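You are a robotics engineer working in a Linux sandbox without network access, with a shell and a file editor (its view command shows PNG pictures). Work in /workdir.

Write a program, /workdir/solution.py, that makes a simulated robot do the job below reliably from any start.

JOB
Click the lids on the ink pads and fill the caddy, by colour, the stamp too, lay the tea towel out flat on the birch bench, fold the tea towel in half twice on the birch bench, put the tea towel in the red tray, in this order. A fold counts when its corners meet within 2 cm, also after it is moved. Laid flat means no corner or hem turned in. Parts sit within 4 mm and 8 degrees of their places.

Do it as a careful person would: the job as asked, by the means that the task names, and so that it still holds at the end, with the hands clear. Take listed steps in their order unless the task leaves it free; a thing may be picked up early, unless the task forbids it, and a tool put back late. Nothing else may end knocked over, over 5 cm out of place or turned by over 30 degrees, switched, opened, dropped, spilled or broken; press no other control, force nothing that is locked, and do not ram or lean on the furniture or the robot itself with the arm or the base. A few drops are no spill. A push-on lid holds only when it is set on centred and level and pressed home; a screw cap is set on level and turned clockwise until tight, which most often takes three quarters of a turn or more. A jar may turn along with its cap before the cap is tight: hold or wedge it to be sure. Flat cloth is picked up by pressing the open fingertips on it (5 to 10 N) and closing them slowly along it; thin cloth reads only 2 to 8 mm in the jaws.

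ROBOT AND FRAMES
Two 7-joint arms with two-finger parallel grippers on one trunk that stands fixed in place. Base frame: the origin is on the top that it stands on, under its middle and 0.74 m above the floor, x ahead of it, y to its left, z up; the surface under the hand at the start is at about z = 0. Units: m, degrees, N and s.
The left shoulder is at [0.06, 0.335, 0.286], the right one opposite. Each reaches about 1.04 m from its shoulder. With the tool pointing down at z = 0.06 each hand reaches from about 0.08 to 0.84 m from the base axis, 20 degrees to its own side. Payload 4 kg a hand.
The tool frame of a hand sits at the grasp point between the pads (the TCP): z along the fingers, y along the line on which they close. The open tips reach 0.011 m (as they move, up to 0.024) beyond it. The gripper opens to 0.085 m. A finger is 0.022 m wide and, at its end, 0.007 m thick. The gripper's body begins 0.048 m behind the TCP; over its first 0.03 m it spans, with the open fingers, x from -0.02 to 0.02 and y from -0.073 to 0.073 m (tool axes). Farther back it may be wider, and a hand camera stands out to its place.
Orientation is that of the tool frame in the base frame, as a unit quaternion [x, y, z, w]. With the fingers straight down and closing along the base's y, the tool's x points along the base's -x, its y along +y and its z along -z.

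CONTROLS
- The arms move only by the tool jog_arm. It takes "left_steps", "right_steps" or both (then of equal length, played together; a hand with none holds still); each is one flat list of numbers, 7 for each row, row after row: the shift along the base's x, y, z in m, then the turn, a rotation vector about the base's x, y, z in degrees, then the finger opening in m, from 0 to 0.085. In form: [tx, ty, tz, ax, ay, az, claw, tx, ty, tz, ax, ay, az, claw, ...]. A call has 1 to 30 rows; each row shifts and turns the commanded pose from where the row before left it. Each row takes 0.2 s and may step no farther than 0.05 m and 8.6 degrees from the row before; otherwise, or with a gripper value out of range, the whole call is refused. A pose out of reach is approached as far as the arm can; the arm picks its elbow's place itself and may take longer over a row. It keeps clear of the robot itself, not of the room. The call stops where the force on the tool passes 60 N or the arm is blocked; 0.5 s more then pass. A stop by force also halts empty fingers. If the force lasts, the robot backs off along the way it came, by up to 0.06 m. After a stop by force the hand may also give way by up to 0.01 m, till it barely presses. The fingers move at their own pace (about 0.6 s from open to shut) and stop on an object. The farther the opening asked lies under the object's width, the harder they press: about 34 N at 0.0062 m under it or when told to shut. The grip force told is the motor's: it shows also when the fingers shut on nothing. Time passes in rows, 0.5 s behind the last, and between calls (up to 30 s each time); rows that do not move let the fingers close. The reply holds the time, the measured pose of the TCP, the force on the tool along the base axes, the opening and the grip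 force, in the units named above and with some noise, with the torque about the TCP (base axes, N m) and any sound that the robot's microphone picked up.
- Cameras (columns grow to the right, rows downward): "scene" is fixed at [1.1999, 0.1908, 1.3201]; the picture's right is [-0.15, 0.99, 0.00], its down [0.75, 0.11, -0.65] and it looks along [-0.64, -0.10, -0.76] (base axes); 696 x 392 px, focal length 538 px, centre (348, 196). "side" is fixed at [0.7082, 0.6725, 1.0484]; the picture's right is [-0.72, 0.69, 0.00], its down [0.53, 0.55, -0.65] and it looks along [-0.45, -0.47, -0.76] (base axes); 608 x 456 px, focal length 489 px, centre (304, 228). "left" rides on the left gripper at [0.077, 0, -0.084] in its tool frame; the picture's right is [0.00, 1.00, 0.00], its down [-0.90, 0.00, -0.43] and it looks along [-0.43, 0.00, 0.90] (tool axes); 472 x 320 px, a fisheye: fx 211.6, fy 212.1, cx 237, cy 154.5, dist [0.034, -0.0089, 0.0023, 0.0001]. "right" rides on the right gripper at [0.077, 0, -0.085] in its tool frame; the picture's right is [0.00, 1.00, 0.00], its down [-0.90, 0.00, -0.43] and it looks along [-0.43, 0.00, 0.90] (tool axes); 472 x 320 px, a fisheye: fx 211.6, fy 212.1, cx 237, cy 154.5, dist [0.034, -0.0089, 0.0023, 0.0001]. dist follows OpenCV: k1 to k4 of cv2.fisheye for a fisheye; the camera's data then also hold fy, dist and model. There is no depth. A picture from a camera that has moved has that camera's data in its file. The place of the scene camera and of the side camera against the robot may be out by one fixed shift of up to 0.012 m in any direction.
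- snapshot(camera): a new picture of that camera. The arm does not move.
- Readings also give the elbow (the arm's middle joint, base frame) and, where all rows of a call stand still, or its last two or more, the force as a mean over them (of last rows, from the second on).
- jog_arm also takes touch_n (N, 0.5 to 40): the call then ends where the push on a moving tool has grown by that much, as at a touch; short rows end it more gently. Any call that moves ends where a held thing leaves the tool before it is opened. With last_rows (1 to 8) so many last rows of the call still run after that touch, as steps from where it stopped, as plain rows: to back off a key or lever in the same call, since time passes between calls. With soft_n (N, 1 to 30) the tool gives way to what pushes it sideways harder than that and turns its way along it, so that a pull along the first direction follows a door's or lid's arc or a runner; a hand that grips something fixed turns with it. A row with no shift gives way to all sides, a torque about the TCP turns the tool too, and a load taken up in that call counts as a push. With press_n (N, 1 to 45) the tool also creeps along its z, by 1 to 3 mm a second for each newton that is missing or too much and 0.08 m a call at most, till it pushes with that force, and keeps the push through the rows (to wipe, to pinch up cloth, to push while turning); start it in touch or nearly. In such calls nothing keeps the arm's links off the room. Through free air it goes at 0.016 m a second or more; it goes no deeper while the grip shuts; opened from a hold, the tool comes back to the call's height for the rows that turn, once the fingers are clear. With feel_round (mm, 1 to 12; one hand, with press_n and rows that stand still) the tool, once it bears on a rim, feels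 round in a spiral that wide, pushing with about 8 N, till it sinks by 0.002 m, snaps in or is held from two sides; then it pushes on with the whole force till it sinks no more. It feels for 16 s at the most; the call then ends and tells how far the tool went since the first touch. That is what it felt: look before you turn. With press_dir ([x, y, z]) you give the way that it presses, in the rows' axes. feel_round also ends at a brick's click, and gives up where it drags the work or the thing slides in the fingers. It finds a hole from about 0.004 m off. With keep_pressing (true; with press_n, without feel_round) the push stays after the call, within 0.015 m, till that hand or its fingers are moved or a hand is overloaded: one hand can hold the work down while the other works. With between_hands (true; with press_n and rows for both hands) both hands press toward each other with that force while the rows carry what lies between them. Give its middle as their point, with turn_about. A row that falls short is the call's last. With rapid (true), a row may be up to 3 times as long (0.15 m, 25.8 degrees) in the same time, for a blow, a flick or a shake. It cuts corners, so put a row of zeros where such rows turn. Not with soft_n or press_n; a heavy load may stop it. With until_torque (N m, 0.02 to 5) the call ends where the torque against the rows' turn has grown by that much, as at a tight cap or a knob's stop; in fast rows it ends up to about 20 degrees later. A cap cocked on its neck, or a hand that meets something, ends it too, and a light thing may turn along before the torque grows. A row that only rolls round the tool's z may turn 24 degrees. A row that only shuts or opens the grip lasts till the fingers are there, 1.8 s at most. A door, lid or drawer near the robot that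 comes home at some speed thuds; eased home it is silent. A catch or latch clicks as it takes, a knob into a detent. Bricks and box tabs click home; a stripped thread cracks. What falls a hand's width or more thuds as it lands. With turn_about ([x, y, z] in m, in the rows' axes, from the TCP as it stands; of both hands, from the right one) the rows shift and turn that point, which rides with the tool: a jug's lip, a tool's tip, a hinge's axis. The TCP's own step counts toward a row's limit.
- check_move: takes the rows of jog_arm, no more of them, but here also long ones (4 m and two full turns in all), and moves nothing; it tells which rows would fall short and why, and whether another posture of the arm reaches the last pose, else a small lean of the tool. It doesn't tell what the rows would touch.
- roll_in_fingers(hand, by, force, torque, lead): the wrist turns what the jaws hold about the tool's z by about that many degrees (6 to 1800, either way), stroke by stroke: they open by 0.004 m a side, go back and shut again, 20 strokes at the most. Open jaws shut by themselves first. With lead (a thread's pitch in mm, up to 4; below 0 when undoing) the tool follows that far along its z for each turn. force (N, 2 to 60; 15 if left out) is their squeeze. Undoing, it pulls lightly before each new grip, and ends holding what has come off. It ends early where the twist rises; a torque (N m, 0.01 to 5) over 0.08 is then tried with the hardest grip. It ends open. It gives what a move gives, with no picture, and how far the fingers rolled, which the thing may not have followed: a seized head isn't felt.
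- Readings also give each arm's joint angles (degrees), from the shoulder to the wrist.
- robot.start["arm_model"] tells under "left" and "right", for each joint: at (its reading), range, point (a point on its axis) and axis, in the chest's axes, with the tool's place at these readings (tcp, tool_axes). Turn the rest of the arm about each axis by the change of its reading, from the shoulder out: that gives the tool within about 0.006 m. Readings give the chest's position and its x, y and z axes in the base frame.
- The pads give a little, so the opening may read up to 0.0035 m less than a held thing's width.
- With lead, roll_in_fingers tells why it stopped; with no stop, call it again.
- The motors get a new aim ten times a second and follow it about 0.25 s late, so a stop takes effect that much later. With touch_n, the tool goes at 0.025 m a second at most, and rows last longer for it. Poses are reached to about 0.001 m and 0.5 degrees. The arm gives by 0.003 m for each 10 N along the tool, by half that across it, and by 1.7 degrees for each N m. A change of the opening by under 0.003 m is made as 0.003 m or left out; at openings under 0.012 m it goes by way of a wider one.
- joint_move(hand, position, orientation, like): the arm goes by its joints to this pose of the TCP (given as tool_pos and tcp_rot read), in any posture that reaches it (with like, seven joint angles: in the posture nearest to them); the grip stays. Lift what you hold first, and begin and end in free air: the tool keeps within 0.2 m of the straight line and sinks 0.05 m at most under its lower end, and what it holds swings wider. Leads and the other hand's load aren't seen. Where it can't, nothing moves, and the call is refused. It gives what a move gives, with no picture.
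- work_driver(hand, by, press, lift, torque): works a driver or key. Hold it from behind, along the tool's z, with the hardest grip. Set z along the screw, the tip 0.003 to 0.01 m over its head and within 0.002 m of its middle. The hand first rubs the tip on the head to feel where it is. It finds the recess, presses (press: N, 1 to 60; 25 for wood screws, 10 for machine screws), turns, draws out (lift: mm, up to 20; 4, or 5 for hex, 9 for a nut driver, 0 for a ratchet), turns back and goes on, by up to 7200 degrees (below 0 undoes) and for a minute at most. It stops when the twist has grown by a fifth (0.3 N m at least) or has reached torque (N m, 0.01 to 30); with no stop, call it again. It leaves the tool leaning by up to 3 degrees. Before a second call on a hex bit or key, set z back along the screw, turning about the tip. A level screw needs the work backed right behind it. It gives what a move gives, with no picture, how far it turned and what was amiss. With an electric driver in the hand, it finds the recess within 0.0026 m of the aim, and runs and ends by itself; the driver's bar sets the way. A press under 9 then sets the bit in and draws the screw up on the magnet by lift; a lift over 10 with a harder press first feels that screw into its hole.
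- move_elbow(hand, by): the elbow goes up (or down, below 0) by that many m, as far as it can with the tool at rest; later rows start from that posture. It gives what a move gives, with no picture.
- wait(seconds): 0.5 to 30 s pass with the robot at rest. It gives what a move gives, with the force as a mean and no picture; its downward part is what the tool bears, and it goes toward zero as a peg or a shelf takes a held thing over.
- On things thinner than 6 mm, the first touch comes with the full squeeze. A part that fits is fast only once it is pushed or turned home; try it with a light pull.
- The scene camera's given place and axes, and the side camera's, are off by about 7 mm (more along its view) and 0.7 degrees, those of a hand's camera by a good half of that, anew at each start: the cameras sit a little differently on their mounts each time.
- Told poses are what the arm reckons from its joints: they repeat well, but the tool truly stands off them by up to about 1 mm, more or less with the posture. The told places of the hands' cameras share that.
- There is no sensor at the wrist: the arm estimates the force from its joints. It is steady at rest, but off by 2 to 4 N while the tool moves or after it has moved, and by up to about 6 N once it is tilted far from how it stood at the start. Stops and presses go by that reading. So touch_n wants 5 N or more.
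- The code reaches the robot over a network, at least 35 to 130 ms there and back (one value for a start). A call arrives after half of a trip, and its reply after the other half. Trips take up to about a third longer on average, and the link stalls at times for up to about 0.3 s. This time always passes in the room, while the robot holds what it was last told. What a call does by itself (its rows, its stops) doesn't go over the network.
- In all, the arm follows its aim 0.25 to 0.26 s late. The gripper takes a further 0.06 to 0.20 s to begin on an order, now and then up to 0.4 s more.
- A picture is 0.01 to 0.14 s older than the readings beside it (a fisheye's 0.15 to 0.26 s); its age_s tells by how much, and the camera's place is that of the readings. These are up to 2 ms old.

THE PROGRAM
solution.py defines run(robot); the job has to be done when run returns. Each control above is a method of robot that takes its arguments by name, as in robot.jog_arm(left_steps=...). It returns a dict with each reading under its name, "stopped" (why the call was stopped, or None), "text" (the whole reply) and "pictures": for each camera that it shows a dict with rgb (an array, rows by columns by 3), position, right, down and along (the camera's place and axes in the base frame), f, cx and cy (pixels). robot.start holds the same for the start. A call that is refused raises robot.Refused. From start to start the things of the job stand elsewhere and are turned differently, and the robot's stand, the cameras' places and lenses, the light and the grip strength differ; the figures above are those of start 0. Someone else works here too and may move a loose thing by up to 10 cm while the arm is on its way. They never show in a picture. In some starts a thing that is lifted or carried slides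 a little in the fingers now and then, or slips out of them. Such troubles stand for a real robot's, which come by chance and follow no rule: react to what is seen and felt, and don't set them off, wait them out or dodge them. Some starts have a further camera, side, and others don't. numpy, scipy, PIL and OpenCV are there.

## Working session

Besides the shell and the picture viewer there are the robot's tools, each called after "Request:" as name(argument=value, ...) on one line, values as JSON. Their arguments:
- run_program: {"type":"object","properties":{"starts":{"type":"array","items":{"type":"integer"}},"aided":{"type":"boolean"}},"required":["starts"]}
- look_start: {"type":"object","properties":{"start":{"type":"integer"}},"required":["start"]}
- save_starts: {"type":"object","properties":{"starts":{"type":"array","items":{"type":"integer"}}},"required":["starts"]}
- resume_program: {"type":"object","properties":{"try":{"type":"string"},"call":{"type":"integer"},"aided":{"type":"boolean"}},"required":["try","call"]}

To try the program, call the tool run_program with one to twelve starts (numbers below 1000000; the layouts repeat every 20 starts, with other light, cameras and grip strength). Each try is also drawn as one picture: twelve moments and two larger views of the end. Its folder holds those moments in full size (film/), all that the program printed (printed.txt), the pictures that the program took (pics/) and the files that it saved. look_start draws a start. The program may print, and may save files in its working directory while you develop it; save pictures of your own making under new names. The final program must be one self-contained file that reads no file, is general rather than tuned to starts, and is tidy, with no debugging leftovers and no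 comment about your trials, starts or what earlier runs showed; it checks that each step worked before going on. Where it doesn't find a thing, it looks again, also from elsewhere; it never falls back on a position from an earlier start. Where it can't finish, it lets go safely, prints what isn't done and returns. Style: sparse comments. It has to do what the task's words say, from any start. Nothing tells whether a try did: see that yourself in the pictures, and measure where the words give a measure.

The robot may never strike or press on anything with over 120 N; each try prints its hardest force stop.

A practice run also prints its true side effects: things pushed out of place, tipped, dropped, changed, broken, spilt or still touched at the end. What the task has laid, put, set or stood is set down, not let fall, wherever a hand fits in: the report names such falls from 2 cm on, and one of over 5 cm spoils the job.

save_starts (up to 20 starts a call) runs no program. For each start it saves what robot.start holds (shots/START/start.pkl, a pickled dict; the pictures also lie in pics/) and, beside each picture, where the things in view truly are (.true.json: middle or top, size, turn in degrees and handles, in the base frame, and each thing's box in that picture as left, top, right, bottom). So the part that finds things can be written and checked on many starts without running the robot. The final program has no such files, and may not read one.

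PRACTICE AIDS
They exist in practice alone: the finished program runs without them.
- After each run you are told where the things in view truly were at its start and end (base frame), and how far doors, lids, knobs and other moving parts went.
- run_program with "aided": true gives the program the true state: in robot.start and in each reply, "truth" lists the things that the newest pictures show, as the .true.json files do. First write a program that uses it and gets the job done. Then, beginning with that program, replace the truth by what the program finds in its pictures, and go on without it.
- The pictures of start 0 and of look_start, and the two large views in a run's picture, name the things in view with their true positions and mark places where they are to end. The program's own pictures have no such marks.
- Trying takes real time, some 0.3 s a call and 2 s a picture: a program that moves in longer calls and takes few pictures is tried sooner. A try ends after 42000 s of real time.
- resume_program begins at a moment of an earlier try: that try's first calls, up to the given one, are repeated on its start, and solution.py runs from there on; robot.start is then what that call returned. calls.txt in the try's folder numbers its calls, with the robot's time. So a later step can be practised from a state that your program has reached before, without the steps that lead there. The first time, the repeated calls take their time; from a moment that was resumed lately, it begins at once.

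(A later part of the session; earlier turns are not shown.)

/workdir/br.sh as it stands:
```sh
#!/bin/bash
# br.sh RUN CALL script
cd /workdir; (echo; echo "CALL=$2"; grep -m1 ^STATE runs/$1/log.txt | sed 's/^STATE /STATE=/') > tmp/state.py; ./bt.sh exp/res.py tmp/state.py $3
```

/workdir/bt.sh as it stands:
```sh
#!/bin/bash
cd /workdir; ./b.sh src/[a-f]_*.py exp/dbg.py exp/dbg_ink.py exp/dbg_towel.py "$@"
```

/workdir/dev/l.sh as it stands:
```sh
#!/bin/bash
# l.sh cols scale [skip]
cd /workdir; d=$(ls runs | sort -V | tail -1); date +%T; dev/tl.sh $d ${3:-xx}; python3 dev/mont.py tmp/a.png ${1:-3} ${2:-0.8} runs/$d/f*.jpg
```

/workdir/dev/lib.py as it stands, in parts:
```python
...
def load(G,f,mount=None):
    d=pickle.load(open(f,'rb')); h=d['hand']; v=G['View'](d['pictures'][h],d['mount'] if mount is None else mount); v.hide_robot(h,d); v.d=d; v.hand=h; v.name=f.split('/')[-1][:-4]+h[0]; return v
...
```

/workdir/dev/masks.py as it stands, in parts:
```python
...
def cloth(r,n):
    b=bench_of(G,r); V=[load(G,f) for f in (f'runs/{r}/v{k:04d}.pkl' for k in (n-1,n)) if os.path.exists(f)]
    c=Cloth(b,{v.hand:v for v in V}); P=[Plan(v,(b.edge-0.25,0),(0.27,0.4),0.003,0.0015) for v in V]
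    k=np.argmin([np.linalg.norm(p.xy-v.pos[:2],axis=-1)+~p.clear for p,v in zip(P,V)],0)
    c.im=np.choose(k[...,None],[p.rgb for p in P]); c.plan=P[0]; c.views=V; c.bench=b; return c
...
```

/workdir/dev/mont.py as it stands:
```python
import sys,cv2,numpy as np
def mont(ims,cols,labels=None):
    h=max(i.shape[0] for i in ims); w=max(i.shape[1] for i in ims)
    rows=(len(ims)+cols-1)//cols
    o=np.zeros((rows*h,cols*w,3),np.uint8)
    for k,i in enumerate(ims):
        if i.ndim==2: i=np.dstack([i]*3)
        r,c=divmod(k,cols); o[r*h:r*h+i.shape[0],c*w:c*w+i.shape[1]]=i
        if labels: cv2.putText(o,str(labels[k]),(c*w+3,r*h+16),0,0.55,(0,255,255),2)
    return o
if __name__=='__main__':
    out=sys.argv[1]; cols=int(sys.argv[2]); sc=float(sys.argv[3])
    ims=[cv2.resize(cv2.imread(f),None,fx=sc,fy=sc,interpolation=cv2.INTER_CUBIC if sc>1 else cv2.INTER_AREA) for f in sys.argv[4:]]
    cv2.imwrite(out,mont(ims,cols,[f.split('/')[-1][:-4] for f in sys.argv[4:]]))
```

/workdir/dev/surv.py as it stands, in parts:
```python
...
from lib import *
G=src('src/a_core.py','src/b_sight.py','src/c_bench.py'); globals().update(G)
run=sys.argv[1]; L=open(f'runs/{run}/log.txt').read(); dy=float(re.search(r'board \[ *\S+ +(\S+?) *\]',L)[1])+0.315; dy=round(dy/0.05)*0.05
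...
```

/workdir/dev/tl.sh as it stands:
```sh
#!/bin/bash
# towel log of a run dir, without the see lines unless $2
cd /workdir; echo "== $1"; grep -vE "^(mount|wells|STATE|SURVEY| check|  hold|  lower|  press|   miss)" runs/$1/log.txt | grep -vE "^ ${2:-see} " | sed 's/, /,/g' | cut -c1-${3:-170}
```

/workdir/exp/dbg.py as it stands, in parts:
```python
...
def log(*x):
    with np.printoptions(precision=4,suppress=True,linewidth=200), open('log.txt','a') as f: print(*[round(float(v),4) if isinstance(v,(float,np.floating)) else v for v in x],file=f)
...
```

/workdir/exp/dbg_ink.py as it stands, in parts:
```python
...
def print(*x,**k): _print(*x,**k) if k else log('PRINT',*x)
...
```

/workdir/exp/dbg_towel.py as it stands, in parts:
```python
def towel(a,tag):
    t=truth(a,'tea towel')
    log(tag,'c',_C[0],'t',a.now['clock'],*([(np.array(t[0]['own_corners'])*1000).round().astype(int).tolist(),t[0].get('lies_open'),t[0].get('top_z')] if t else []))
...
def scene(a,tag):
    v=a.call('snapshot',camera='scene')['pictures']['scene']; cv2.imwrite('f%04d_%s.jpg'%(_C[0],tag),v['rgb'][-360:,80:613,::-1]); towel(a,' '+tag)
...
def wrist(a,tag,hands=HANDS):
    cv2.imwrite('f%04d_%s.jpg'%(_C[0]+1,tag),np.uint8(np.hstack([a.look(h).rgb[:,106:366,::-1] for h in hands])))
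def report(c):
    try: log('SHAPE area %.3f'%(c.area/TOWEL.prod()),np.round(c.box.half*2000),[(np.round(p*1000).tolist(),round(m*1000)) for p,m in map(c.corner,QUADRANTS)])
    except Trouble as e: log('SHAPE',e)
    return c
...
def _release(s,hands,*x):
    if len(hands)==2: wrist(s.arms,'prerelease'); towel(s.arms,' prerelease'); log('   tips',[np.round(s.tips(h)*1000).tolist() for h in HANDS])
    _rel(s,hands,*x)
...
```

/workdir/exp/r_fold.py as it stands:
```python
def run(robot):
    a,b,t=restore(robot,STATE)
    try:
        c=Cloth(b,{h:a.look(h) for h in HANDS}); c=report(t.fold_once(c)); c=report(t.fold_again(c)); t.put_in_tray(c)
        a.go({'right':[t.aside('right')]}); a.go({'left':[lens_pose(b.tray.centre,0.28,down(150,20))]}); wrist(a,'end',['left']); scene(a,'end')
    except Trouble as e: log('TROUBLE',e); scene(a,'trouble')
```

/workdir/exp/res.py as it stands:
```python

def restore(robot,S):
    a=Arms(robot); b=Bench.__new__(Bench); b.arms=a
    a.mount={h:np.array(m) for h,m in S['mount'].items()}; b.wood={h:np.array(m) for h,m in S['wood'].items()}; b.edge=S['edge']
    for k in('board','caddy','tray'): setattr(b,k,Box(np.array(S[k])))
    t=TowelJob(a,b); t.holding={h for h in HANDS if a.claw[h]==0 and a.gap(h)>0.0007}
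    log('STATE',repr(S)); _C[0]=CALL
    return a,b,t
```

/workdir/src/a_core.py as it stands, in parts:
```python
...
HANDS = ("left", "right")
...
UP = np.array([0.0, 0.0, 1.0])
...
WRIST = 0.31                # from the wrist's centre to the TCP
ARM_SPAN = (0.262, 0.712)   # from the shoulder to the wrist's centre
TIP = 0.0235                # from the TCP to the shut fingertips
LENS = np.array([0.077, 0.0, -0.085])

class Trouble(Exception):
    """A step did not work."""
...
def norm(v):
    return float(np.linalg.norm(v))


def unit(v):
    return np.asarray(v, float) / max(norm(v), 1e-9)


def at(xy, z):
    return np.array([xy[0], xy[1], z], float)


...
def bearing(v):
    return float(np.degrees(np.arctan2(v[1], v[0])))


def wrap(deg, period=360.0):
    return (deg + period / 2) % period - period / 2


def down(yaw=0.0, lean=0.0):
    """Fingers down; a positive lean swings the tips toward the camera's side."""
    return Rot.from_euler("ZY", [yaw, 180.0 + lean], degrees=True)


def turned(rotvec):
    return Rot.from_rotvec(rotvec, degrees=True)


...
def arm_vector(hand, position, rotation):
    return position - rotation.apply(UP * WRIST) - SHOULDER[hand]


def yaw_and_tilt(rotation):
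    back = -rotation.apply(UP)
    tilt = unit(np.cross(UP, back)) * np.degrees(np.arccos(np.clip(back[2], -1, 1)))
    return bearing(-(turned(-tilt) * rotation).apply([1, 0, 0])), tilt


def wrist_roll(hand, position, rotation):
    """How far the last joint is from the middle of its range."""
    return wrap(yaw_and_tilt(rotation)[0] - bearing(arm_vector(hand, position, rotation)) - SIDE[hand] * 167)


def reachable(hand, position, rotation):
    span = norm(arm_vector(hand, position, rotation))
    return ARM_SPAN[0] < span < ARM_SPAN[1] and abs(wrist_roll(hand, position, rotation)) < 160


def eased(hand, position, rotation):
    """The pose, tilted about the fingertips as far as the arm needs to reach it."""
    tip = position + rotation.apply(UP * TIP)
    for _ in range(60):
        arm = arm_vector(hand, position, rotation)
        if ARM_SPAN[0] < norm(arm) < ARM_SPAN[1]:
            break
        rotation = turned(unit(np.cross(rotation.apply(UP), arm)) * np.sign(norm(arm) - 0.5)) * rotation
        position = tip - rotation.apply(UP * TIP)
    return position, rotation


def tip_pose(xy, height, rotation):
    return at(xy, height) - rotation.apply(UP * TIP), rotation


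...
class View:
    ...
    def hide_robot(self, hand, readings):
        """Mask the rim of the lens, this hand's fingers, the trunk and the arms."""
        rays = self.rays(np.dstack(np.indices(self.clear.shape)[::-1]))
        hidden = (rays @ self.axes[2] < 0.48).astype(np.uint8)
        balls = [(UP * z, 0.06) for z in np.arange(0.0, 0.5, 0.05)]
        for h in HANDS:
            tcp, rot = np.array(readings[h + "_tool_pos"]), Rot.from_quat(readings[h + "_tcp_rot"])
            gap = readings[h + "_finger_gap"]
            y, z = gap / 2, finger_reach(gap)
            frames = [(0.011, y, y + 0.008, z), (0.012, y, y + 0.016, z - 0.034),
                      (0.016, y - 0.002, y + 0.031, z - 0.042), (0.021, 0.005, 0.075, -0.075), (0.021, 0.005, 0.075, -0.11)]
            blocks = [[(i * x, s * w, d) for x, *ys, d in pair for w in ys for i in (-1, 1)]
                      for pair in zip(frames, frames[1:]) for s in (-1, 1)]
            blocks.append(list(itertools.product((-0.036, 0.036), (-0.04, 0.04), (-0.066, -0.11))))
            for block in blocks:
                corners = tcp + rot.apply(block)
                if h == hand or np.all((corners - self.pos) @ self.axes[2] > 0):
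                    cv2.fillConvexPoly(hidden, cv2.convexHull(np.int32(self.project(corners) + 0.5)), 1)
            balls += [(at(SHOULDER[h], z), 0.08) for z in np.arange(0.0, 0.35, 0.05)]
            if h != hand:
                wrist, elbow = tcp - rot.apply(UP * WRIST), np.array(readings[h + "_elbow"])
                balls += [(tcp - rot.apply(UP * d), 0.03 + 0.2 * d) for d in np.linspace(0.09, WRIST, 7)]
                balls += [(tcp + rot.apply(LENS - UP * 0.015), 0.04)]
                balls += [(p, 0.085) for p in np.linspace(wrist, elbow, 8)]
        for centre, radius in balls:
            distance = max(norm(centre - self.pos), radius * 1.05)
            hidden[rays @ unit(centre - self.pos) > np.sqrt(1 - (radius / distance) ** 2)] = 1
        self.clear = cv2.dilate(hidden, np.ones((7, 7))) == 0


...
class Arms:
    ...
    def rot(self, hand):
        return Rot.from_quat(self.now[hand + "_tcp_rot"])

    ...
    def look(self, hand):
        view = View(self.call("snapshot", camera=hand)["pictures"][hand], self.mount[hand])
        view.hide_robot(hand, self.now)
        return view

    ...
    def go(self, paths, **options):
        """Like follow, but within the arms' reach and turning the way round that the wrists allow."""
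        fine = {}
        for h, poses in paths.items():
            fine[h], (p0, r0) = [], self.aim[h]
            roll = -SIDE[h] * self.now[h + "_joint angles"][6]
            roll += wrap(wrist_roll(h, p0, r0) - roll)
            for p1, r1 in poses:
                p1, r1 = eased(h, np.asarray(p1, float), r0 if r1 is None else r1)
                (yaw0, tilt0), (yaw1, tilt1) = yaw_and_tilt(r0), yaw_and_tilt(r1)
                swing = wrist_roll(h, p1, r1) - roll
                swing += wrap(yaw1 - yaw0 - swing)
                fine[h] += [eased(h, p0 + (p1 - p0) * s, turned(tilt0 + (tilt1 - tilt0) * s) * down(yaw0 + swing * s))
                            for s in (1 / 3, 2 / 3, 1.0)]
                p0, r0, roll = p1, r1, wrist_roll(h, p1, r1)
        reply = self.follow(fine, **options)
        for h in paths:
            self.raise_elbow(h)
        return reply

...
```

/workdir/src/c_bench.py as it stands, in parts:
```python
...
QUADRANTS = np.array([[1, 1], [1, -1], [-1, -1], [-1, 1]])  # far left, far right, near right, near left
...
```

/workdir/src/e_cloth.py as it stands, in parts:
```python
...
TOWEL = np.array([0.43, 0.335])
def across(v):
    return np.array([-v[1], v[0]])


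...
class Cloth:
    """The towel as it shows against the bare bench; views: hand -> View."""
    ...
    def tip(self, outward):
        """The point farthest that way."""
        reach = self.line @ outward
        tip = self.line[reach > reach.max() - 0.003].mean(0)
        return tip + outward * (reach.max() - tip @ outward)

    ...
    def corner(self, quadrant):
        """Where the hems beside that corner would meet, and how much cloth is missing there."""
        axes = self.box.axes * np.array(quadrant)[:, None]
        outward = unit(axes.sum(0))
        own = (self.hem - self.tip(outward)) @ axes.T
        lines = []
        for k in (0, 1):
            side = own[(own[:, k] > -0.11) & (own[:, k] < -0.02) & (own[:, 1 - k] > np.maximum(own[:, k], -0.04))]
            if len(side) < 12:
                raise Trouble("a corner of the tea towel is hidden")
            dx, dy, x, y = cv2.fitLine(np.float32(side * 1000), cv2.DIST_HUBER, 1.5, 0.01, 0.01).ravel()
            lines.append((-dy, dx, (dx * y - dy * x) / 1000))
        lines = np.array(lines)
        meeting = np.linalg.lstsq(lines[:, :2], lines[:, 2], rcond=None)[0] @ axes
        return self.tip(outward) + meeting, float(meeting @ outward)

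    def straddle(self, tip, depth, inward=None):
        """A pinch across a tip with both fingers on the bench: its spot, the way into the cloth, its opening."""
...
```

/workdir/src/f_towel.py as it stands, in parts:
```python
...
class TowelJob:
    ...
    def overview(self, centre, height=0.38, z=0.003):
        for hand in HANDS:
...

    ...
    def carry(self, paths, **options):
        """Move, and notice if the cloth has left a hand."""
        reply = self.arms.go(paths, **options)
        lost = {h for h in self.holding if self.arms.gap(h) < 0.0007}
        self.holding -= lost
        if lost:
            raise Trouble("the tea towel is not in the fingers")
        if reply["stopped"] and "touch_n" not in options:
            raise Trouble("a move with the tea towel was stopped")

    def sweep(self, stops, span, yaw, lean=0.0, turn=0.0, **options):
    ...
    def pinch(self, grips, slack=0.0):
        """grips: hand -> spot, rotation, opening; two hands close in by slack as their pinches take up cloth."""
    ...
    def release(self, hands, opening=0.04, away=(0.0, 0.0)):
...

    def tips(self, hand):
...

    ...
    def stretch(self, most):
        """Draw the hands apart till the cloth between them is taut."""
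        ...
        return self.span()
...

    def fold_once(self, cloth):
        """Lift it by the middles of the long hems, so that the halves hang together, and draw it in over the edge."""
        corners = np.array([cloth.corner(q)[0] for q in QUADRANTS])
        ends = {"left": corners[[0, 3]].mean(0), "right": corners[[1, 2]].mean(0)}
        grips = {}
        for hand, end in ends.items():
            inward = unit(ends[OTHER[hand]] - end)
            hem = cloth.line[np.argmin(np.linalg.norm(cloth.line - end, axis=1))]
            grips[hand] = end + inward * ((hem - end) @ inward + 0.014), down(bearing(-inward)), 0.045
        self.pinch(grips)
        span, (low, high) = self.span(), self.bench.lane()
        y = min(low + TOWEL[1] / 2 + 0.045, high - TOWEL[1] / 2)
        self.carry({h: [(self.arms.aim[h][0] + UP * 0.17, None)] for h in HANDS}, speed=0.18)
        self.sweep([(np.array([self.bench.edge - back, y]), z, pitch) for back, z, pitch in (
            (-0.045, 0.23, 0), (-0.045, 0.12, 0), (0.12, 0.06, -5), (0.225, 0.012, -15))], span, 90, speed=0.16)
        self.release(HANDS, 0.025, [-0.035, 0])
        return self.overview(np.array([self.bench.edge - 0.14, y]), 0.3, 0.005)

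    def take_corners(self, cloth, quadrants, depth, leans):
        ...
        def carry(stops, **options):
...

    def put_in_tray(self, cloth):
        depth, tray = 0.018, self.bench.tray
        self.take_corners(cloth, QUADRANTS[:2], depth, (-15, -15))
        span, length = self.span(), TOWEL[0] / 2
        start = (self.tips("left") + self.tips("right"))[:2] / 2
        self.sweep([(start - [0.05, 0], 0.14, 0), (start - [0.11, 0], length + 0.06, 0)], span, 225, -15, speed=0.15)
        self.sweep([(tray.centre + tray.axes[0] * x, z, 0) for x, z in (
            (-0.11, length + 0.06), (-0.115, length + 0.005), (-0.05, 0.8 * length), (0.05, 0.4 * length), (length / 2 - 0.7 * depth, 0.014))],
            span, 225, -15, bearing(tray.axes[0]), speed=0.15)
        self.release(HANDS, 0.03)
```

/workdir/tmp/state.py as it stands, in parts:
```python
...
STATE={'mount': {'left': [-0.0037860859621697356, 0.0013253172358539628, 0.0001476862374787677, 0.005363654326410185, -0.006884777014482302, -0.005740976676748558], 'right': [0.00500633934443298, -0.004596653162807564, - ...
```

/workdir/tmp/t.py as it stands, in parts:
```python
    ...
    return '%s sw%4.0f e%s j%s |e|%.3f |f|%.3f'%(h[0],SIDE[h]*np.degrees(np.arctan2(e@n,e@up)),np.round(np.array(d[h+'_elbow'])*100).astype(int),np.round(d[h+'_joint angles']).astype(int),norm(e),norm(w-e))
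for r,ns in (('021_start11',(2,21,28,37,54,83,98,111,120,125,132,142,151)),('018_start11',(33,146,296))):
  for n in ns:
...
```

View /workdir/tmp/a.png

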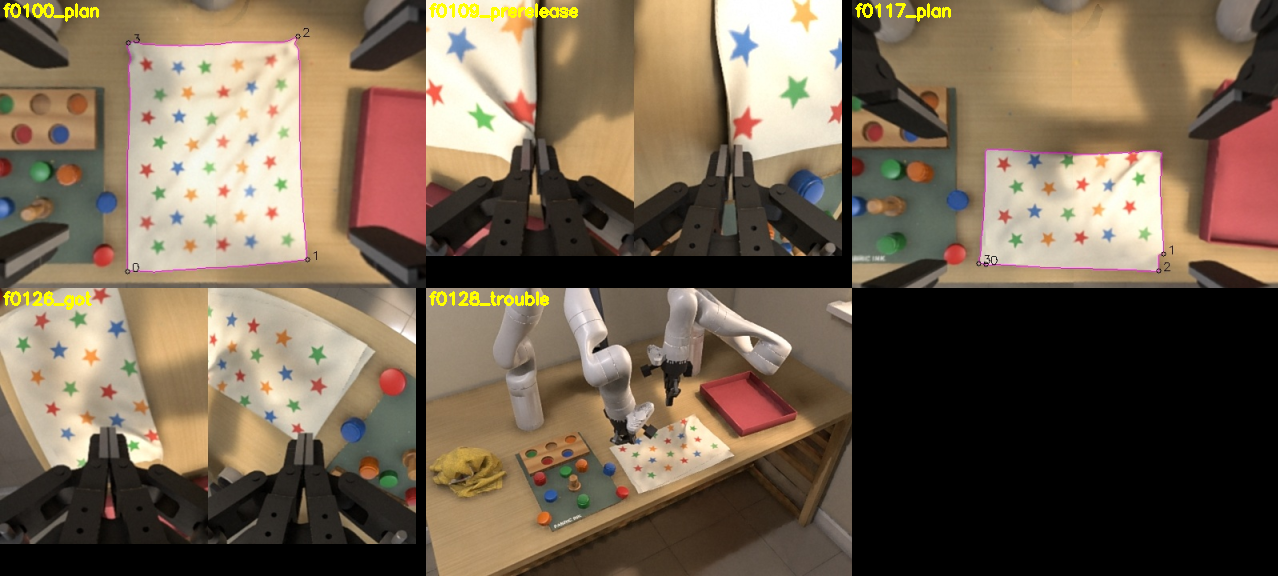

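```bash
cd /workdir && python3 - <<'E'
import pickle,glob,numpy as np,sys
sys.path.insert(0,'.')
exec(open('src/a_core.py').read())
for r in ('021_start11','022_start11','023_start11'):
  print(r)
  last=None
  for f in sorted(glob.glob(f'runs/{r}/v*.pkl')):
    s=pickle.load(open(f,'rb'))
    key=tuple(np.round(s['left_joint angles']))+tuple(np.round(s['right_joint angles']))
    if last and np.abs(np.subtract(key,last)).max()<3: continue
    last=key
    print(f[-8:-4],*[(h[0],np.round(s[h+'_tool_pos'],2).tolist(),round(yaw_and_tilt(Rot.from_quat(s[h+'_tcp_rot']))[0]),np.round(s[h+'_joint angles']).astype(int).tolist()) for h in HANDS])
E
```

```text
021_start11
0002 ('l', [0.33, 0.22, 0.42], 10, [-10, -3, -30, 88, -1, 94, 150]) ('r', [0.33, -0.22, 0.42], -10, [-11, -3, -31, 88, -1, 94, 150])
0006 ('l', [0.41, -0.22, 0.2], 0, [45, 61, -34, 32, 21, 94, 117]) ('r', [0.36, -0.56, 0.28], -90, [-37, 11, 1, 99, 0, 70, 128])
0008 ('l', [0.4, -0.26, 0.12], 90, [39, 49, -23, 81, -2, 29, 40]) ('r', [0.36, -0.56, 0.28], -90, [-37, 11, 1, 99, 0, 70, 128])
0010 ('l', [0.41, -0.23, 0.15], -180, [66, 55, 16, 49, -10, 74, -54]) ('r', [0.36, -0.56, 0.28], -90, [-37, 11, 1, 99, 0, 70, 128])
0012 ('l', [0.36, -0.27, 0.12], -135, [65, 57, 17, 51, -26, 74, -93]) ('r', [0.36, -0.56, 0.28], -90, [-37, 11, 1, 99, 0, 70, 128])
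0015 ('l', [0.36, 0.56, 0.28], 90, [-62, 14, -30, 98, 7, 70, 120]) ('r', [0.37, -0.3, 0.16], -90, [-2, 14, -14, 123, 12, 46, 69])
0017 ('l', [0.36, 0.56, 0.28], 90, [-62, 14, -30, 98, 7, 70, 120]) ('r', [0.41, -0.3, 0.17], 170, [7, 19, 5, 111, -3, 55, -11])
0019 ('l', [0.36, 0.56, 0.28], 90, [-62, 14, -30, 98, 7, 70, 120]) ('r', [0.49, -0.39, 0.11], -45, [-34, 47, -34, 88, 12, 68, 135])
0021 ('l', [0.36, 0.56, 0.28], 90, [-62, 14, -30, 98, 7, 70, 120]) ('r', [0.42, -0.34, 0.24], -20, [-35, 25, -46, 97, 13, 75, 147])
0023 ('l', [0.36, 0.56, 0.28], 90, [-61, 14, -30, 98, 7, 70, 120]) ('r', [0.33, -0.37, 0.13], -25, [-42, 36, -40, 111, 14, 65, 149])
0025 ('l', [0.36, 0.56, 0.28], 90, [-62, 14, -30, 98, 7, 70, 120]) ('r', [0.33, -0.29, 0.13], -25, [-32, 35, -43, 113, 10, 62, 139])
0027 ('l', [0.32, 0.18, 0.28], 90, [-34, -1, -51, 114, -13, 64, 78]) ('r', [0.32, -0.14, 0.28], -90, [-16, 2, -43, 112, -10, 62, 68])
0037 ('l', [0.48, 0.02, 0.2], 15, [7, 53, -52, 66, 23, 86, 113]) ('r', [0.17, -0.06, 0.25], -150, [45, 3, -23, 115, 1, 62, -38])
0039 ('l', [0.37, -0.03, 0.16], 15, [13, 50, -52, 82, 22, 71, 101]) ('r', [0.17, -0.06, 0.25], -150, [45, 3, -23, 115, 1, 62, -38])
0054 ('l', [0.17, 0.06, 0.25], 150, [37, 3, -32, 114, 2, 63, -39]) ('r', [0.48, -0.02, 0.2], -15, [24, 43, -9, 66, -7, 83, 135])
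0069 ('l', [0.48, 0.02, 0.2], 15, [22, 44, -14, 66, -4, 83, 133]) ('r', [0.17, -0.06, 0.25], -150, [64, 2, -3, 116, 0, 62, -37])
0083 ('l', [0.48, 0.25, 0.08], 90, [17, 34, 9, 108, -8, 38, 86]) ('r', [0.23, 0.03, 0.17], -170, [120, 28, 63, 117, -20, 42, -38])
0097 ('l', [0.32, 0.16, 0.28], 90, [36, -2, 14, 115, -12, 63, 72]) ('r', [0.32, -0.16, 0.28], -90, [62, -3, 38, 115, -10, 63, 70])
0110 ('l', [0.32, 0.16, 0.28], 90, [40, -2, 17, 115, -12, 63, 72]) ('r', [0.32, -0.16, 0.28], -90, [91, -7, 64, 116, -6, 62, 65])
0113 ('l', [0.51, 0.16, 0.17], 90, [27, 30, 22, 97, -28, 57, 98]) ('r', [0.51, -0.15, 0.17], -90, [48, 36, 53, 97, -45, 66, 110])
0119 ('l', [0.52, 0.06, 0.05], -135, [44, 56, 41, 82, -50, 70, -35]) ('r', [0.52, -0.06, 0.05], 136, [54, 65, 65, 82, -67, 85, -25])
0124 ('l', [0.39, 0.06, 0.13], -136, [70, 29, 49, 116, -44, 44, -38]) ('r', [0.39, -0.06, 0.13], 136, [81, 38, 69, 116, -57, 56, -25])
0131 ('l', [0.33, 0.11, 0.2], 90, [37, 9, 9, 120, -16, 47, 73]) ('r', [0.33, -0.2, 0.2], -90, [53, 5, 43, 126, -20, 50, 93])
0134 ('l', [0.43, 0.11, 0.17], 90, [32, 23, 12, 107, -22, 48, 84]) ('r', [0.44, -0.21, 0.17], -90, [41, 24, 44, 112, -35, 56, 112])
0141 ('l', [0.44, 0.01, 0.05], -142, [49, 48, 29, 91, -42, 59, -39]) ('r', [0.43, -0.11, 0.05], 128, [58, 55, 62, 106, -64, 72, -19])
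0151 ('l', [0.34, 0.42, 0.17], 90, [-15, 18, 25, 119, -26, 61, 146]) ('r', [0.4, -0.3, 0.24], -45, [35, 10, 36, 111, -6, 61, 138])
022_start11
0099 ('l', [0.32, 0.16, 0.28], 90, [36, -2, 14, 115, -12, 63, 72]) ('r', [0.32, -0.16, 0.28], -90, [62, -3, 38, 115, -10, 63, 70])
0111 ('l', [0.32, 0.16, 0.28], 90, [41, -2, 18, 115, -12, 63, 72]) ('r', [0.32, -0.16, 0.28], -90, [-23, 67, -131, 113, 53, 102, -17])
0114 ('l', [0.51, 0.13, 0.17], 90, [31, 30, 21, 96, -27, 56, 93]) ('r', [0.51, -0.18, 0.17], -90, [-27, 81, -112, 96, 74, 99, 16])
0121 ('l', [0.52, 0.03, 0.05], -135, [33, 52, 15, 78, -30, 60, -52]) ('r', [0.52, -0.09, 0.05], 135, [-13, 79, -83, 82, 64, 80, -110])
0126 ('l', [0.39, 0.06, 0.13], -136, [46, 24, 15, 116, -23, 34, -57]) ('r', [0.39, -0.06, 0.13], 137, [-12, 52, -79, 113, 62, 58, -137])
0133 ('l', [0.35, 0.14, 0.2], 90, [5, 11, -21, 118, -10, 47, 72]) ('r', [0.35, -0.17, 0.2], -90, [-29, 72, -118, 119, 62, 93, -8])
0136 ('l', [0.44, 0.13, 0.17], 90, [6, 24, -18, 106, -5, 46, 71]) ('r', [0.44, -0.19, 0.17], -90, [-30, 79, -113, 108, 70, 96, 6])
0142 ('l', [0.46, 0.03, 0.05], -138, [37, 46, 15, 91, -30, 54, -48]) ('r', [0.44, -0.08, 0.05], 132, [-15, 73, -80, 98, 62, 69, -124])
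0153 ('l', [0.31, 0.4, 0.17], 150, [-37, -1, 2, 141, -32, 36, 94]) ('r', [0.4, -0.3, 0.24], -45, [-36, 74, -126, 108, 61, 117, 50])
023_start11
0099 ('l', [0.32, 0.16, 0.28], 90, [36, -2, 14, 115, -12, 63, 72]) ('r', [0.32, -0.16, 0.28], -90, [62, -3, 38, 115, -10, 63, 70])
0109 ('l', [0.32, 0.16, 0.03], 90, [55, 32, 17, 142, -15, -3, 64]) ('r', [0.32, -0.14, 0.03], -90, [59, 33, 17, 141, -30, -4, 75])
0116 ('l', [0.41, 0.17, 0.2], 90, [-23, 82, -124, 110, -110, -106, 176]) ('r', [0.41, -0.15, 0.2], -90, [48, 18, 38, 111, -28, 56, 95])
0126 ('l', [0.37, 0.03, 0.17], 70, [6, 88, -124, 106, -98, -118, 175]) ('r', [0.46, -0.15, 0.17], -156, [22, 31, 15, 97, -28, 64, 31])
```

```bash
cd /workdir && python3 - <<'E'
import re
p='src/a_core.py'; s=open(p).read()
s=s.replace('''ARM_SPAN = (0.262, 0.712)   # from the shoulder to the wrist's centre
''','''ARM_SPAN = (0.262, 0.712)   # from the shoulder to the wrist's centre
UPPER_ARM, FOREARM = 0.42, 0.314
''')
s=s.replace('''def reachable(hand, position, rotation):
    span = norm(arm_vector(hand, position, rotation))
    return ARM_SPAN[0] < span < ARM_SPAN[1] and abs(wrist_roll(hand, position, rotation)) < 160
''','''def overreach(hand, position, rotation):
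    """1 if the wrist is too far from the shoulder, -1 if too near or almost straight, else 0."""
    arm = arm_vector(hand, position, rotation)
    span, out = norm(arm), unit(arm)
    if not ARM_SPAN[0] < span < ARM_SPAN[1]:
        return np.sign(span - 0.5)
    up, along = unit(UP - out * out[2]), (UPPER_ARM ** 2 - FOREARM ** 2 + span ** 2) / (2 * span)
    forearm = unit(arm - out * along - up * np.sqrt(UPPER_ARM ** 2 - along ** 2))
    return -int(np.cross(forearm, rotation.apply(UP)) @ np.cross(up, out) < 0.2)


def reachable(hand, position, rotation):
    return not overreach(hand, position, rotation) and abs(wrist_roll(hand, position, rotation)) < 160
''')
s=s.replace('''        arm = arm_vector(hand, position, rotation)
        if ARM_SPAN[0] < norm(arm) < ARM_SPAN[1]:
            break
        rotation = turned(unit(np.cross(rotation.apply(UP), arm)) * np.sign(norm(arm) - 0.5)) * rotation
''','''        way = overreach(hand, position, rotation)
        if not way:
            break
        rotation = turned(way * unit(np.cross(rotation.apply(UP), arm_vector(hand, position, rotation)))) * rotation
''')
open(p,'w').write(s)
p='src/e_cloth.py'; s=open(p).read()
s=s.replace('''        return self.tip(outward) + meeting, float(meeting @ outward)
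''','''        missing = float(meeting @ outward)
        return self.tip(outward) + meeting * (missing > 0), missing
''')
open(p,'w').write(s)
p='src/f_towel.py'; s=open(p).read()
s=s.replace("down(bearing(-inward)), 0.045\n","down(bearing(-inward)), 0.03\n")
s=s.replace("(0.12, 0.06, -5), (0.225, 0.012, -15)","(0.12, 0.06, 0), (0.225, 0.012, 0)")
s=s.replace('''        if reply["stopped"] and "touch_n" not in options:
            raise Trouble("a move with the tea towel was stopped")
''','''        goals = {h: p + (self.arms.rot(h) if r is None else r).apply(UP * TIP) for h, (*_, (p, r)) in paths.items()}
        if "touch_n" not in options and (reply["stopped"] or any(norm(self.tips(h) - goals[h]) > 0.025 for h in paths)):
            raise Trouble("a hand did not get to its place")
''')
open(p,'w').write(s)
E
./br.sh 021_start11 98 exp/r_fold.py
```

```text
(no output)
```

Request:
resume_program(try="021_start11", call=98, aided=true)

```text
start 11: the program ran to its end; ended at 207 s after 9 calls; force stops 0; side effects: towel is still touched; picture: runs/024_start11/film.png
truly, at the start (base frame, m): round ink pad middle [0.345, -0.393, 0.02], turned -172.0 degrees; round ink pad middle [0.408, -0.196, 0.018], turned -162.0 degrees; round ink pad middle [0.484, -0.315, 0.02], turned 90.0 degrees; round ink pad middle [0.357, -0.264, 0.02], turned 3.0 degrees; star stamp middle [0.418, -0.315, 0.031], turned 90.0 degrees; ink pad lid middle [0.505, -0.206, 0.014], turned 121.0 degrees; ink pad lid middle [0.418, -0.387, 0.014], turned -90.0 degrees; ink pad lid middle [0.352, -0.315, 0.014], turned -90.0 degrees; ink pad lid middle [0.482, -0.43, 0.013], turned 125.0 degrees; tea towel middle [0.352, 0.021, 0.022], its own corners [[0.455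, 0.097, 0.001], [0.362, 0.045, 0.001], [0.251, 0.071, 0.001], [0.42, -0.04, 0.001]], 20% lying open; birch bench top [0.165, 0.03, 0.0], turned 90.0 degrees; towel tray top [0.353, 0.378, 0.004], turned 84.0 degrees; ink board middle [0.36, -0.315, 0.003], turned 90.0 degrees; ink caddy middle [0.258, -0.315, 0.013], turned 90.0 degrees; red tray middle [0.353, 0.378, 0.018], turned 84.0 degrees
truly, at the end (base frame, m): round ink pad middle [0.345, -0.393, 0.02], turned -172.0 degrees; round ink pad middle [0.408, -0.196, 0.018], turned -162.0 degrees; round ink pad middle [0.484, -0.315, 0.02], turned 90.0 degrees; round ink pad middle [0.357, -0.264, 0.02], turned 3.0 degrees; star stamp middle [0.418, -0.315, 0.031], turned 90.0 degrees; ink pad lid middle [0.505, -0.203, 0.014], turned 122.0 degrees; ink pad lid middle [0.418, -0.387, 0.014], turned -90.0 degrees; ink pad lid middle [0.352, -0.315, 0.014], turned -90.0 degrees; ink pad lid middle [0.482, -0.43, 0.013], turned 125.0 degrees; tea towel middle [0.317, 0.002, 0.004], its own corners [[0.523, -0.17, 0.001], [0.515, 0.168, 0.001], [0.108, 0.165, 0.004], [0.118, -0.164, 0.001]], 93% lying open; birch bench top [0.165, 0.03, 0.0], turned 90.0 degrees; towel tray top [0.353, 0.378, 0.004], turned 84.0 degrees; ink board middle [0.36, -0.315, 0.003], turned 90.0 degrees; ink caddy middle [0.258, -0.315, 0.013], turned 90.0 degrees; red tray middle [0.353, 0.378, 0.018], turned 84.0 degrees; yellow t-shirt middle [0.209, -0.57, 0.032], its own corners (two of the hem, then the upper outer ends) [[0.205, -0.491, 0.001], [0.213, -0.563, 0.001], [0.111, -0.619, 0.001], [0.286, -0.515, 0.001]], the middle of its top edge [0.187, -0.654, 0.005], 20% lying open
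```

```bash
cd /workdir && dev/l.sh 3 0.8
```

```text
08:02:31
== 024_start11
 see c 100 t 192.1 [[541,-161,1],[518,176,1],[100,158,4],[113,-160,5]] 0.95 0.013
 elbow 102 r 0.02 [ 0.16 -0.17  0.66] [ 0.17 -0.2   0.67] 1.3
 pinch c 106 [('l',[312.0,149.0],93,30,0.0),('r',[327.0,-148.0],-87,30,0.002)]
TROUBLE the tea towel is not in the fingers
 trouble c 107 t 206.7 [[523,-170,1],[515,168,1],[108,165,4],[118,-164,1]] 0.93 0.039
```

View /workdir/tmp/a.png

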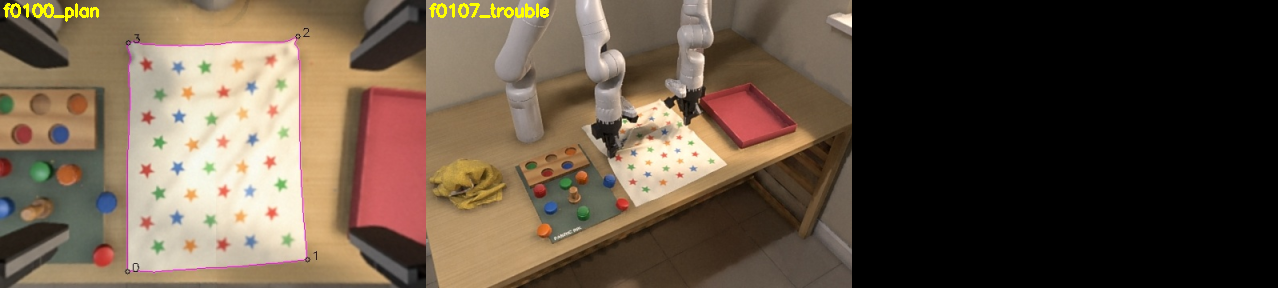

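```bash
cd /workdir && cp src/f_towel.py exp/f_towel_P.py && python3 - <<'E'
p='src/f_towel.py'; s=open(p).read()
i=s.index('    def fold_once'); j=s.index('    def put_in_tray')
s=s[:i]+'''    def take_corners(self, cloth, outwards, turns, depth):
        grips = {}
        for hand, outward in outwards.items():
            spot, _, opening = cloth.straddle(cloth.tip(outward), depth, -outward)
            grips[hand] = spot, turns[hand], opening
        self.pinch(grips, slack=self.slack)

    lean0, lean1, swing, endz, short, slack, depth = 0, 30, dict(left=1, right=1), 0.018, 0.0, 0.02, 0.014
    def fold(self, cloth, quadrants, mirror):
        """Turn the corners in these quadrants over onto their mirror images."""
        depth = self.depth
        outwards, goals, turns, swings = {}, {}, {}, {}
        for hand, quadrant in zip(HANDS, quadrants):
            outwards[hand], final = (unit(q @ cloth.box.axes) for q in (quadrant, quadrant * mirror))
            source, goals[hand] = cloth.tip(outwards[hand]), cloth.corner(quadrant * mirror)[0] - final * depth
            swings[hand] = wrap(bearing(final) - bearing(outwards[hand])) * self.swing[hand]
            yaw = min((bearing(outwards[hand]) + k for k in (0, 180)),
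                      key=lambda y: abs(wrist_roll(hand, at((source + goals[hand]) / 2, TIP), down(y + swings[hand] / 2))))
            turns[hand] = self.leaning(hand, source - outwards[hand] * depth, yaw)
        self.take_corners(cloth, outwards, turns, depth)
        starts = {h: self.tips(h)[:2] for h in HANDS}
        middle = sum(goals.values()) / 2
        goals = {h: middle + unit(g - middle) * min(norm(g - middle), self.span() / 2) for h, g in goals.items()}
        way = middle - sum(starts.values()) / 2
        hinge = at(across(unit(way)), 0.0)

        def pose(hand, share, z):
            yaw, tilt = yaw_and_tilt(turns[hand])
            done = min(share / 0.8, 1.0)
            rotation = turned(tilt * (1 - done) + hinge * self.lean1 * done) * down(yaw + swings[hand] * done)
            return tip_pose(starts[hand] + (goals[hand] - starts[hand]) * share, z, rotation)

        length = norm(way)
        self.carry({h: [pose(h, s, z) for s, z in ((0.15, 0.18 * length), (0.48, 0.44 * length), (0.8, 0.2 * length))] for h in HANDS}, speed=0.16)
        self.carry({h: [pose(h, 1.0, self.endz)] for h in HANDS}, speed=0.08)
        self.release(HANDS, 0.04, unit(way) * 0.03)
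        return self.overview(middle - way / 4, 0.3, 0.005)

    def leaning(self, hand, spot, yaw):
        """The most upright way to stand both fingertips on the spot."""
        for lean in sorted(range(-34, 50, 2), key=abs):
            if not overreach(hand, *tip_pose(spot, 0.0, down(yaw, lean))):
                return down(yaw, lean)
        raise Trouble("a corner of the tea towel is out of reach")

'''+s[j:]
open(p,'w').write(s)
E
cat > exp/r_f1.py <<'E'
def run(robot):
    a,b,t=restore(robot,STATE)
    try:
        t.swing=dict(left=1,right=0)
        c=Cloth(b,{h:a.look(h) for h in HANDS}); c=report(t.fold(c,QUADRANTS[[3,2]],[-1,1])); scene(a,'end')
    except Trouble as e: log('TROUBLE',e); scene(a,'trouble')
E
python3 - <<'E'
p='/workdir/exp/dbg_towel.py'; s=open(p).read()
s=s.replace("wrist(s.arms,'prerelease'); towel(s.arms,' prerelease')","wrist(s.arms,'prerelease'); scene(s.arms,'prerelease')")
open(p,'w').write(s)
E
./br.sh 021_start11 98 exp/r_f1.py
```

```text
(no output)
```

Request:
resume_program(try="021_start11", call=98, aided=true)

```text
start 11: the program ran to its end; ended at 213 s after 19 calls; force stops 0; side effects: none; picture: runs/025_start11/film.png
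truly, at the start (base frame, m): round ink pad middle [0.345, -0.393, 0.02], turned -172.0 degrees; round ink pad middle [0.408, -0.196, 0.018], turned -162.0 degrees; round ink pad middle [0.484, -0.315, 0.02], turned 90.0 degrees; round ink pad middle [0.357, -0.264, 0.02], turned 3.0 degrees; star stamp middle [0.418, -0.315, 0.031], turned 90.0 degrees; ink pad lid middle [0.505, -0.206, 0.014], turned 121.0 degrees; ink pad lid middle [0.418, -0.387, 0.014], turned -90.0 degrees; ink pad lid middle [0.352, -0.315, 0.014], turned -90.0 degrees; ink pad lid middle [0.482, -0.43, 0.013], turned 125.0 degrees; tea towel middle [0.352, 0.021, 0.022], its own corners [[0.455, 0.097, 0.001], [0.362, 0.045, 0.001], [0.251, 0.071, 0.001], [0.42, -0.04, 0.001]], 20% lying open; birch bench top [0.165, 0.03, 0.0], turned 90.0 degrees; towel tray top [0.353, 0.378, 0.004], turned 84.0 degrees; ink board middle [0.36, -0.315, 0.003], turned 90.0 degrees; ink caddy middle [0.258, -0.315, 0.013], turned 90.0 degrees; red tray middle [0.353, 0.378, 0.018], turned 84.0 degrees
truly, at the end (base frame, m): round ink pad middle [0.345, -0.393, 0.02], turned -172.0 degrees; round ink pad middle [0.408, -0.196, 0.018], turned -162.0 degrees; round ink pad middle [0.484, -0.315, 0.02], turned 90.0 degrees; round ink pad middle [0.357, -0.264, 0.02], turned 3.0 degrees; star stamp middle [0.418, -0.315, 0.031], turned 90.0 degrees; ink pad lid middle [0.505, -0.203, 0.014], turned 122.0 degrees; ink pad lid middle [0.418, -0.387, 0.014], turned -90.0 degrees; ink pad lid middle [0.352, -0.315, 0.014], turned -90.0 degrees; ink pad lid middle [0.482, -0.43, 0.013], turned 125.0 degrees; tea towel middle [0.446, 0.005, 0.005], its own corners [[0.542, -0.16, 0.001], [0.513, 0.175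, 0.001], [0.502, 0.168, 0.009], [0.532, -0.131, 0.029]], 46% lying open; birch bench top [0.165, 0.03, 0.0], turned 90.0 degrees; towel tray top [0.353, 0.378, 0.004], turned 84.0 degrees; ink board middle [0.36, -0.315, 0.003], turned 90.0 degrees; ink caddy middle [0.258, -0.315, 0.013], turned 90.0 degrees; red tray middle [0.353, 0.378, 0.018], turned 84.0 degrees
```

```bash
cd /workdir && dev/l.sh 3 0.8
```

```text
08:04:45
== 025_start11
 see c 100 t 192.1 [[541,-161,1],[518,176,1],[100,158,4],[113,-160,5]] 0.95 0.013
 pinch c 104 [('l',[119.0,150.0],136,58,0.0029),('r',[121.0,-149.0],-134,52,0.002)]
 got c 106 t 200.7 [[535,-162,1],[512,175,1],[105,153,31],[117,-145,28]] 0.9 0.045
 prerelease c 111 t 207.0 [[543,-160,1],[513,175,1],[519,156,7],[526,-135,14]] 0.45 0.046
   tips [[512.0,145.0,16.0],[531.0,-132.0,16.0]]
 see c 116 t 212.4 [[542,-160,1],[513,175,1],[502,168,9],[532,-131,29]] 0.46 0.038
SHAPE area 0.450 [204. 341.] [([515.0,173.0],3),([554.0,-158.0],11),([358.0,-171.0],-3),([335.0,163.0],0)]
 end c 117 t 212.4 [[542,-160,1],[513,175,1],[502,168,9],[532,-131,29]] 0.46 0.038
```

View /workdir/tmp/a.png

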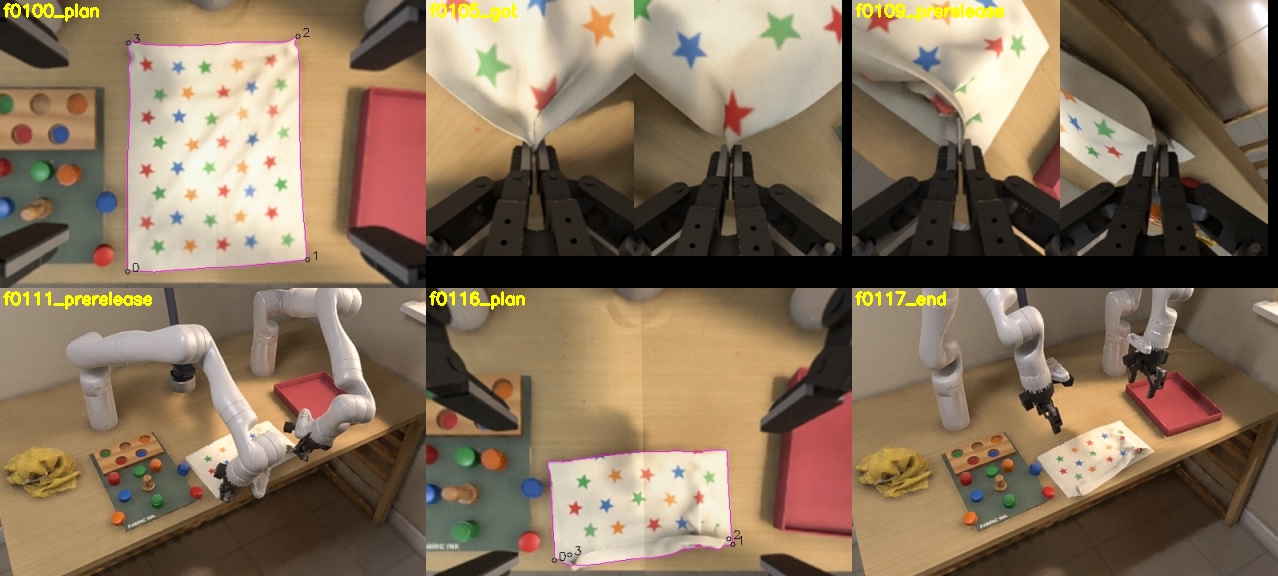

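```bash
cd /workdir && ls runs/025_start11/pics runs/025_start11/film | head -40; python3 - <<'E'
import cv2,glob,numpy as np
fs=sorted(glob.glob('/workdir/runs/025_start11/film/*'))
ims=[cv2.imread(f) for f in fs]; print([i.shape for i in ims])
E
```

```text
runs/025_start11/film:
00_192s.png
01_192s.png
02_205s.png
03_205s.png
04_205s.png
05_207s.png
06_207s.png
07_213s.png
08_213s.png
09_213s.png
10_213s.png
11_213s.png

runs/025_start11/pics:
125_right.json
125_right.png
126_left.json
126_left.png
127_right.json
127_right.png
132_left.json
132_left.png
133_right.json
133_right.png
137_left.json
137_left.png
138_right.json
138_right.png
139_scene.json
139_scene.png
143_left.json
143_left.png
144_right.json
144_right.png
145_scene.json
145_scene.png
[(400, 640, 3), (400, 640, 3), (400, 640, 3), (400, 640, 3), (400, 640, 3), (400, 640, 3), (400, 640, 3), (400, 640, 3), (400, 640, 3), (400, 640, 3), (400, 640, 3), (400, 640, 3)]
```

View /workdir/runs/025_start11/film.png

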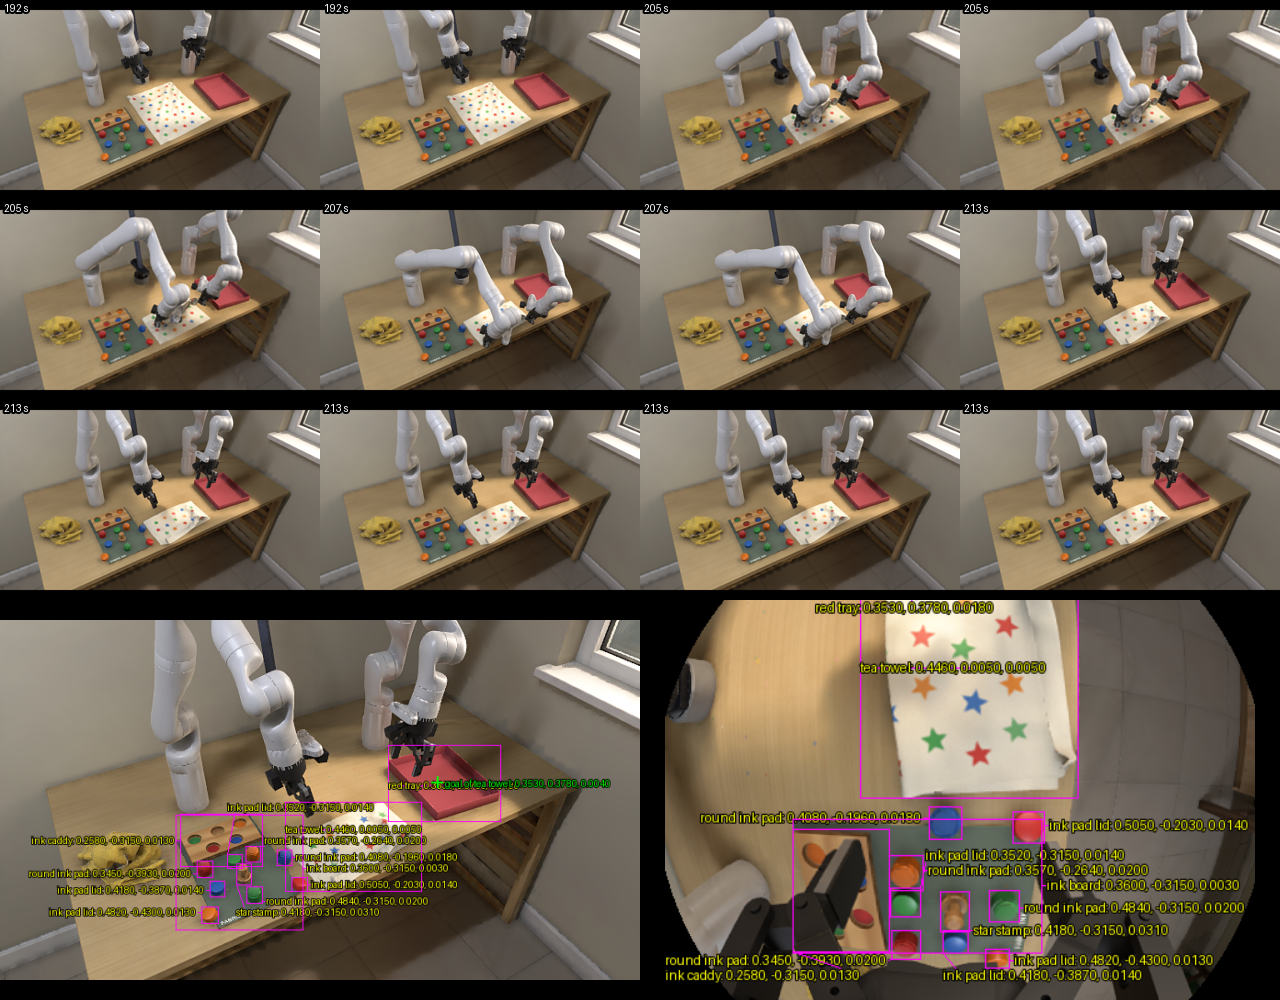

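```bash
cd /workdir && grep -h "^ stretch [0-9]" runs/0{19,21}*/log.txt | head -20; python3 - <<'E'
p='src/f_towel.py'; s=open(p).read()
s=s.replace('''        self.take_corners(cloth, outwards, turns, depth)
        starts =''','''        self.take_corners(cloth, outwards, turns, depth)
        self.stretch(width - 2 * depth)
        starts =''')
s=s.replace("def fold(self, cloth, quadrants, mirror):","def fold(self, cloth, quadrants, mirror, width):")
s=s.replace("min(norm(g - middle), self.span() / 2)","(self.span() / 2 - 0.002)")
s=s.replace("hinge * self.lean1 * done","hinge * self.lean1[hand] * done").replace("0, 30, dict(left=1, right=1)","0, dict(left=30, right=30), dict(left=1, right=1)")
s=s.replace("0.018, 0.0, 0.02, 0.014","0.018, 0.0, 0.012, 0.014")
open(p,'w').write(s)
E
cat > exp/r_f1.py <<'E'
def run(robot):
    a,b,t=restore(robot,STATE)
    try:
        t.lean1=dict(left=30,right=30)
        c=Cloth(b,{h:a.look(h) for h in HANDS}); c=report(t.fold(c,QUADRANTS[[3,2]],[-1,1],TOWEL[1]))
        c=report(t.fold(c,QUADRANTS[[2,1]],[1,-1],TOWEL[0]/2)); scene(a,'end')
    except Trouble as e: log('TROUBLE',e); scene(a,'trouble')
E
./br.sh 021_start11 98 exp/r_f1.py
```

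```text
 stretch 0.5194 [0.0036, 0.0022] [-2.  -2.6 -0.8]
 stretch 0.2896 [0.0022, 0.0022] [-2.2 -2.1  0.1]
 stretch 0.3521 [0.0043, 0.002] [-0.3 -4.8 -0.5]
 stretch 0.4438 [0.0043, 0.0032] [-1.   1.   0.5]
 stretch 0.506 [0.0029, 0.0032] [-0.6  0.  -0.1]
 stretch 0.2973 [0.0029, 0.0023] [-2.4 -2.5  0.1]
```

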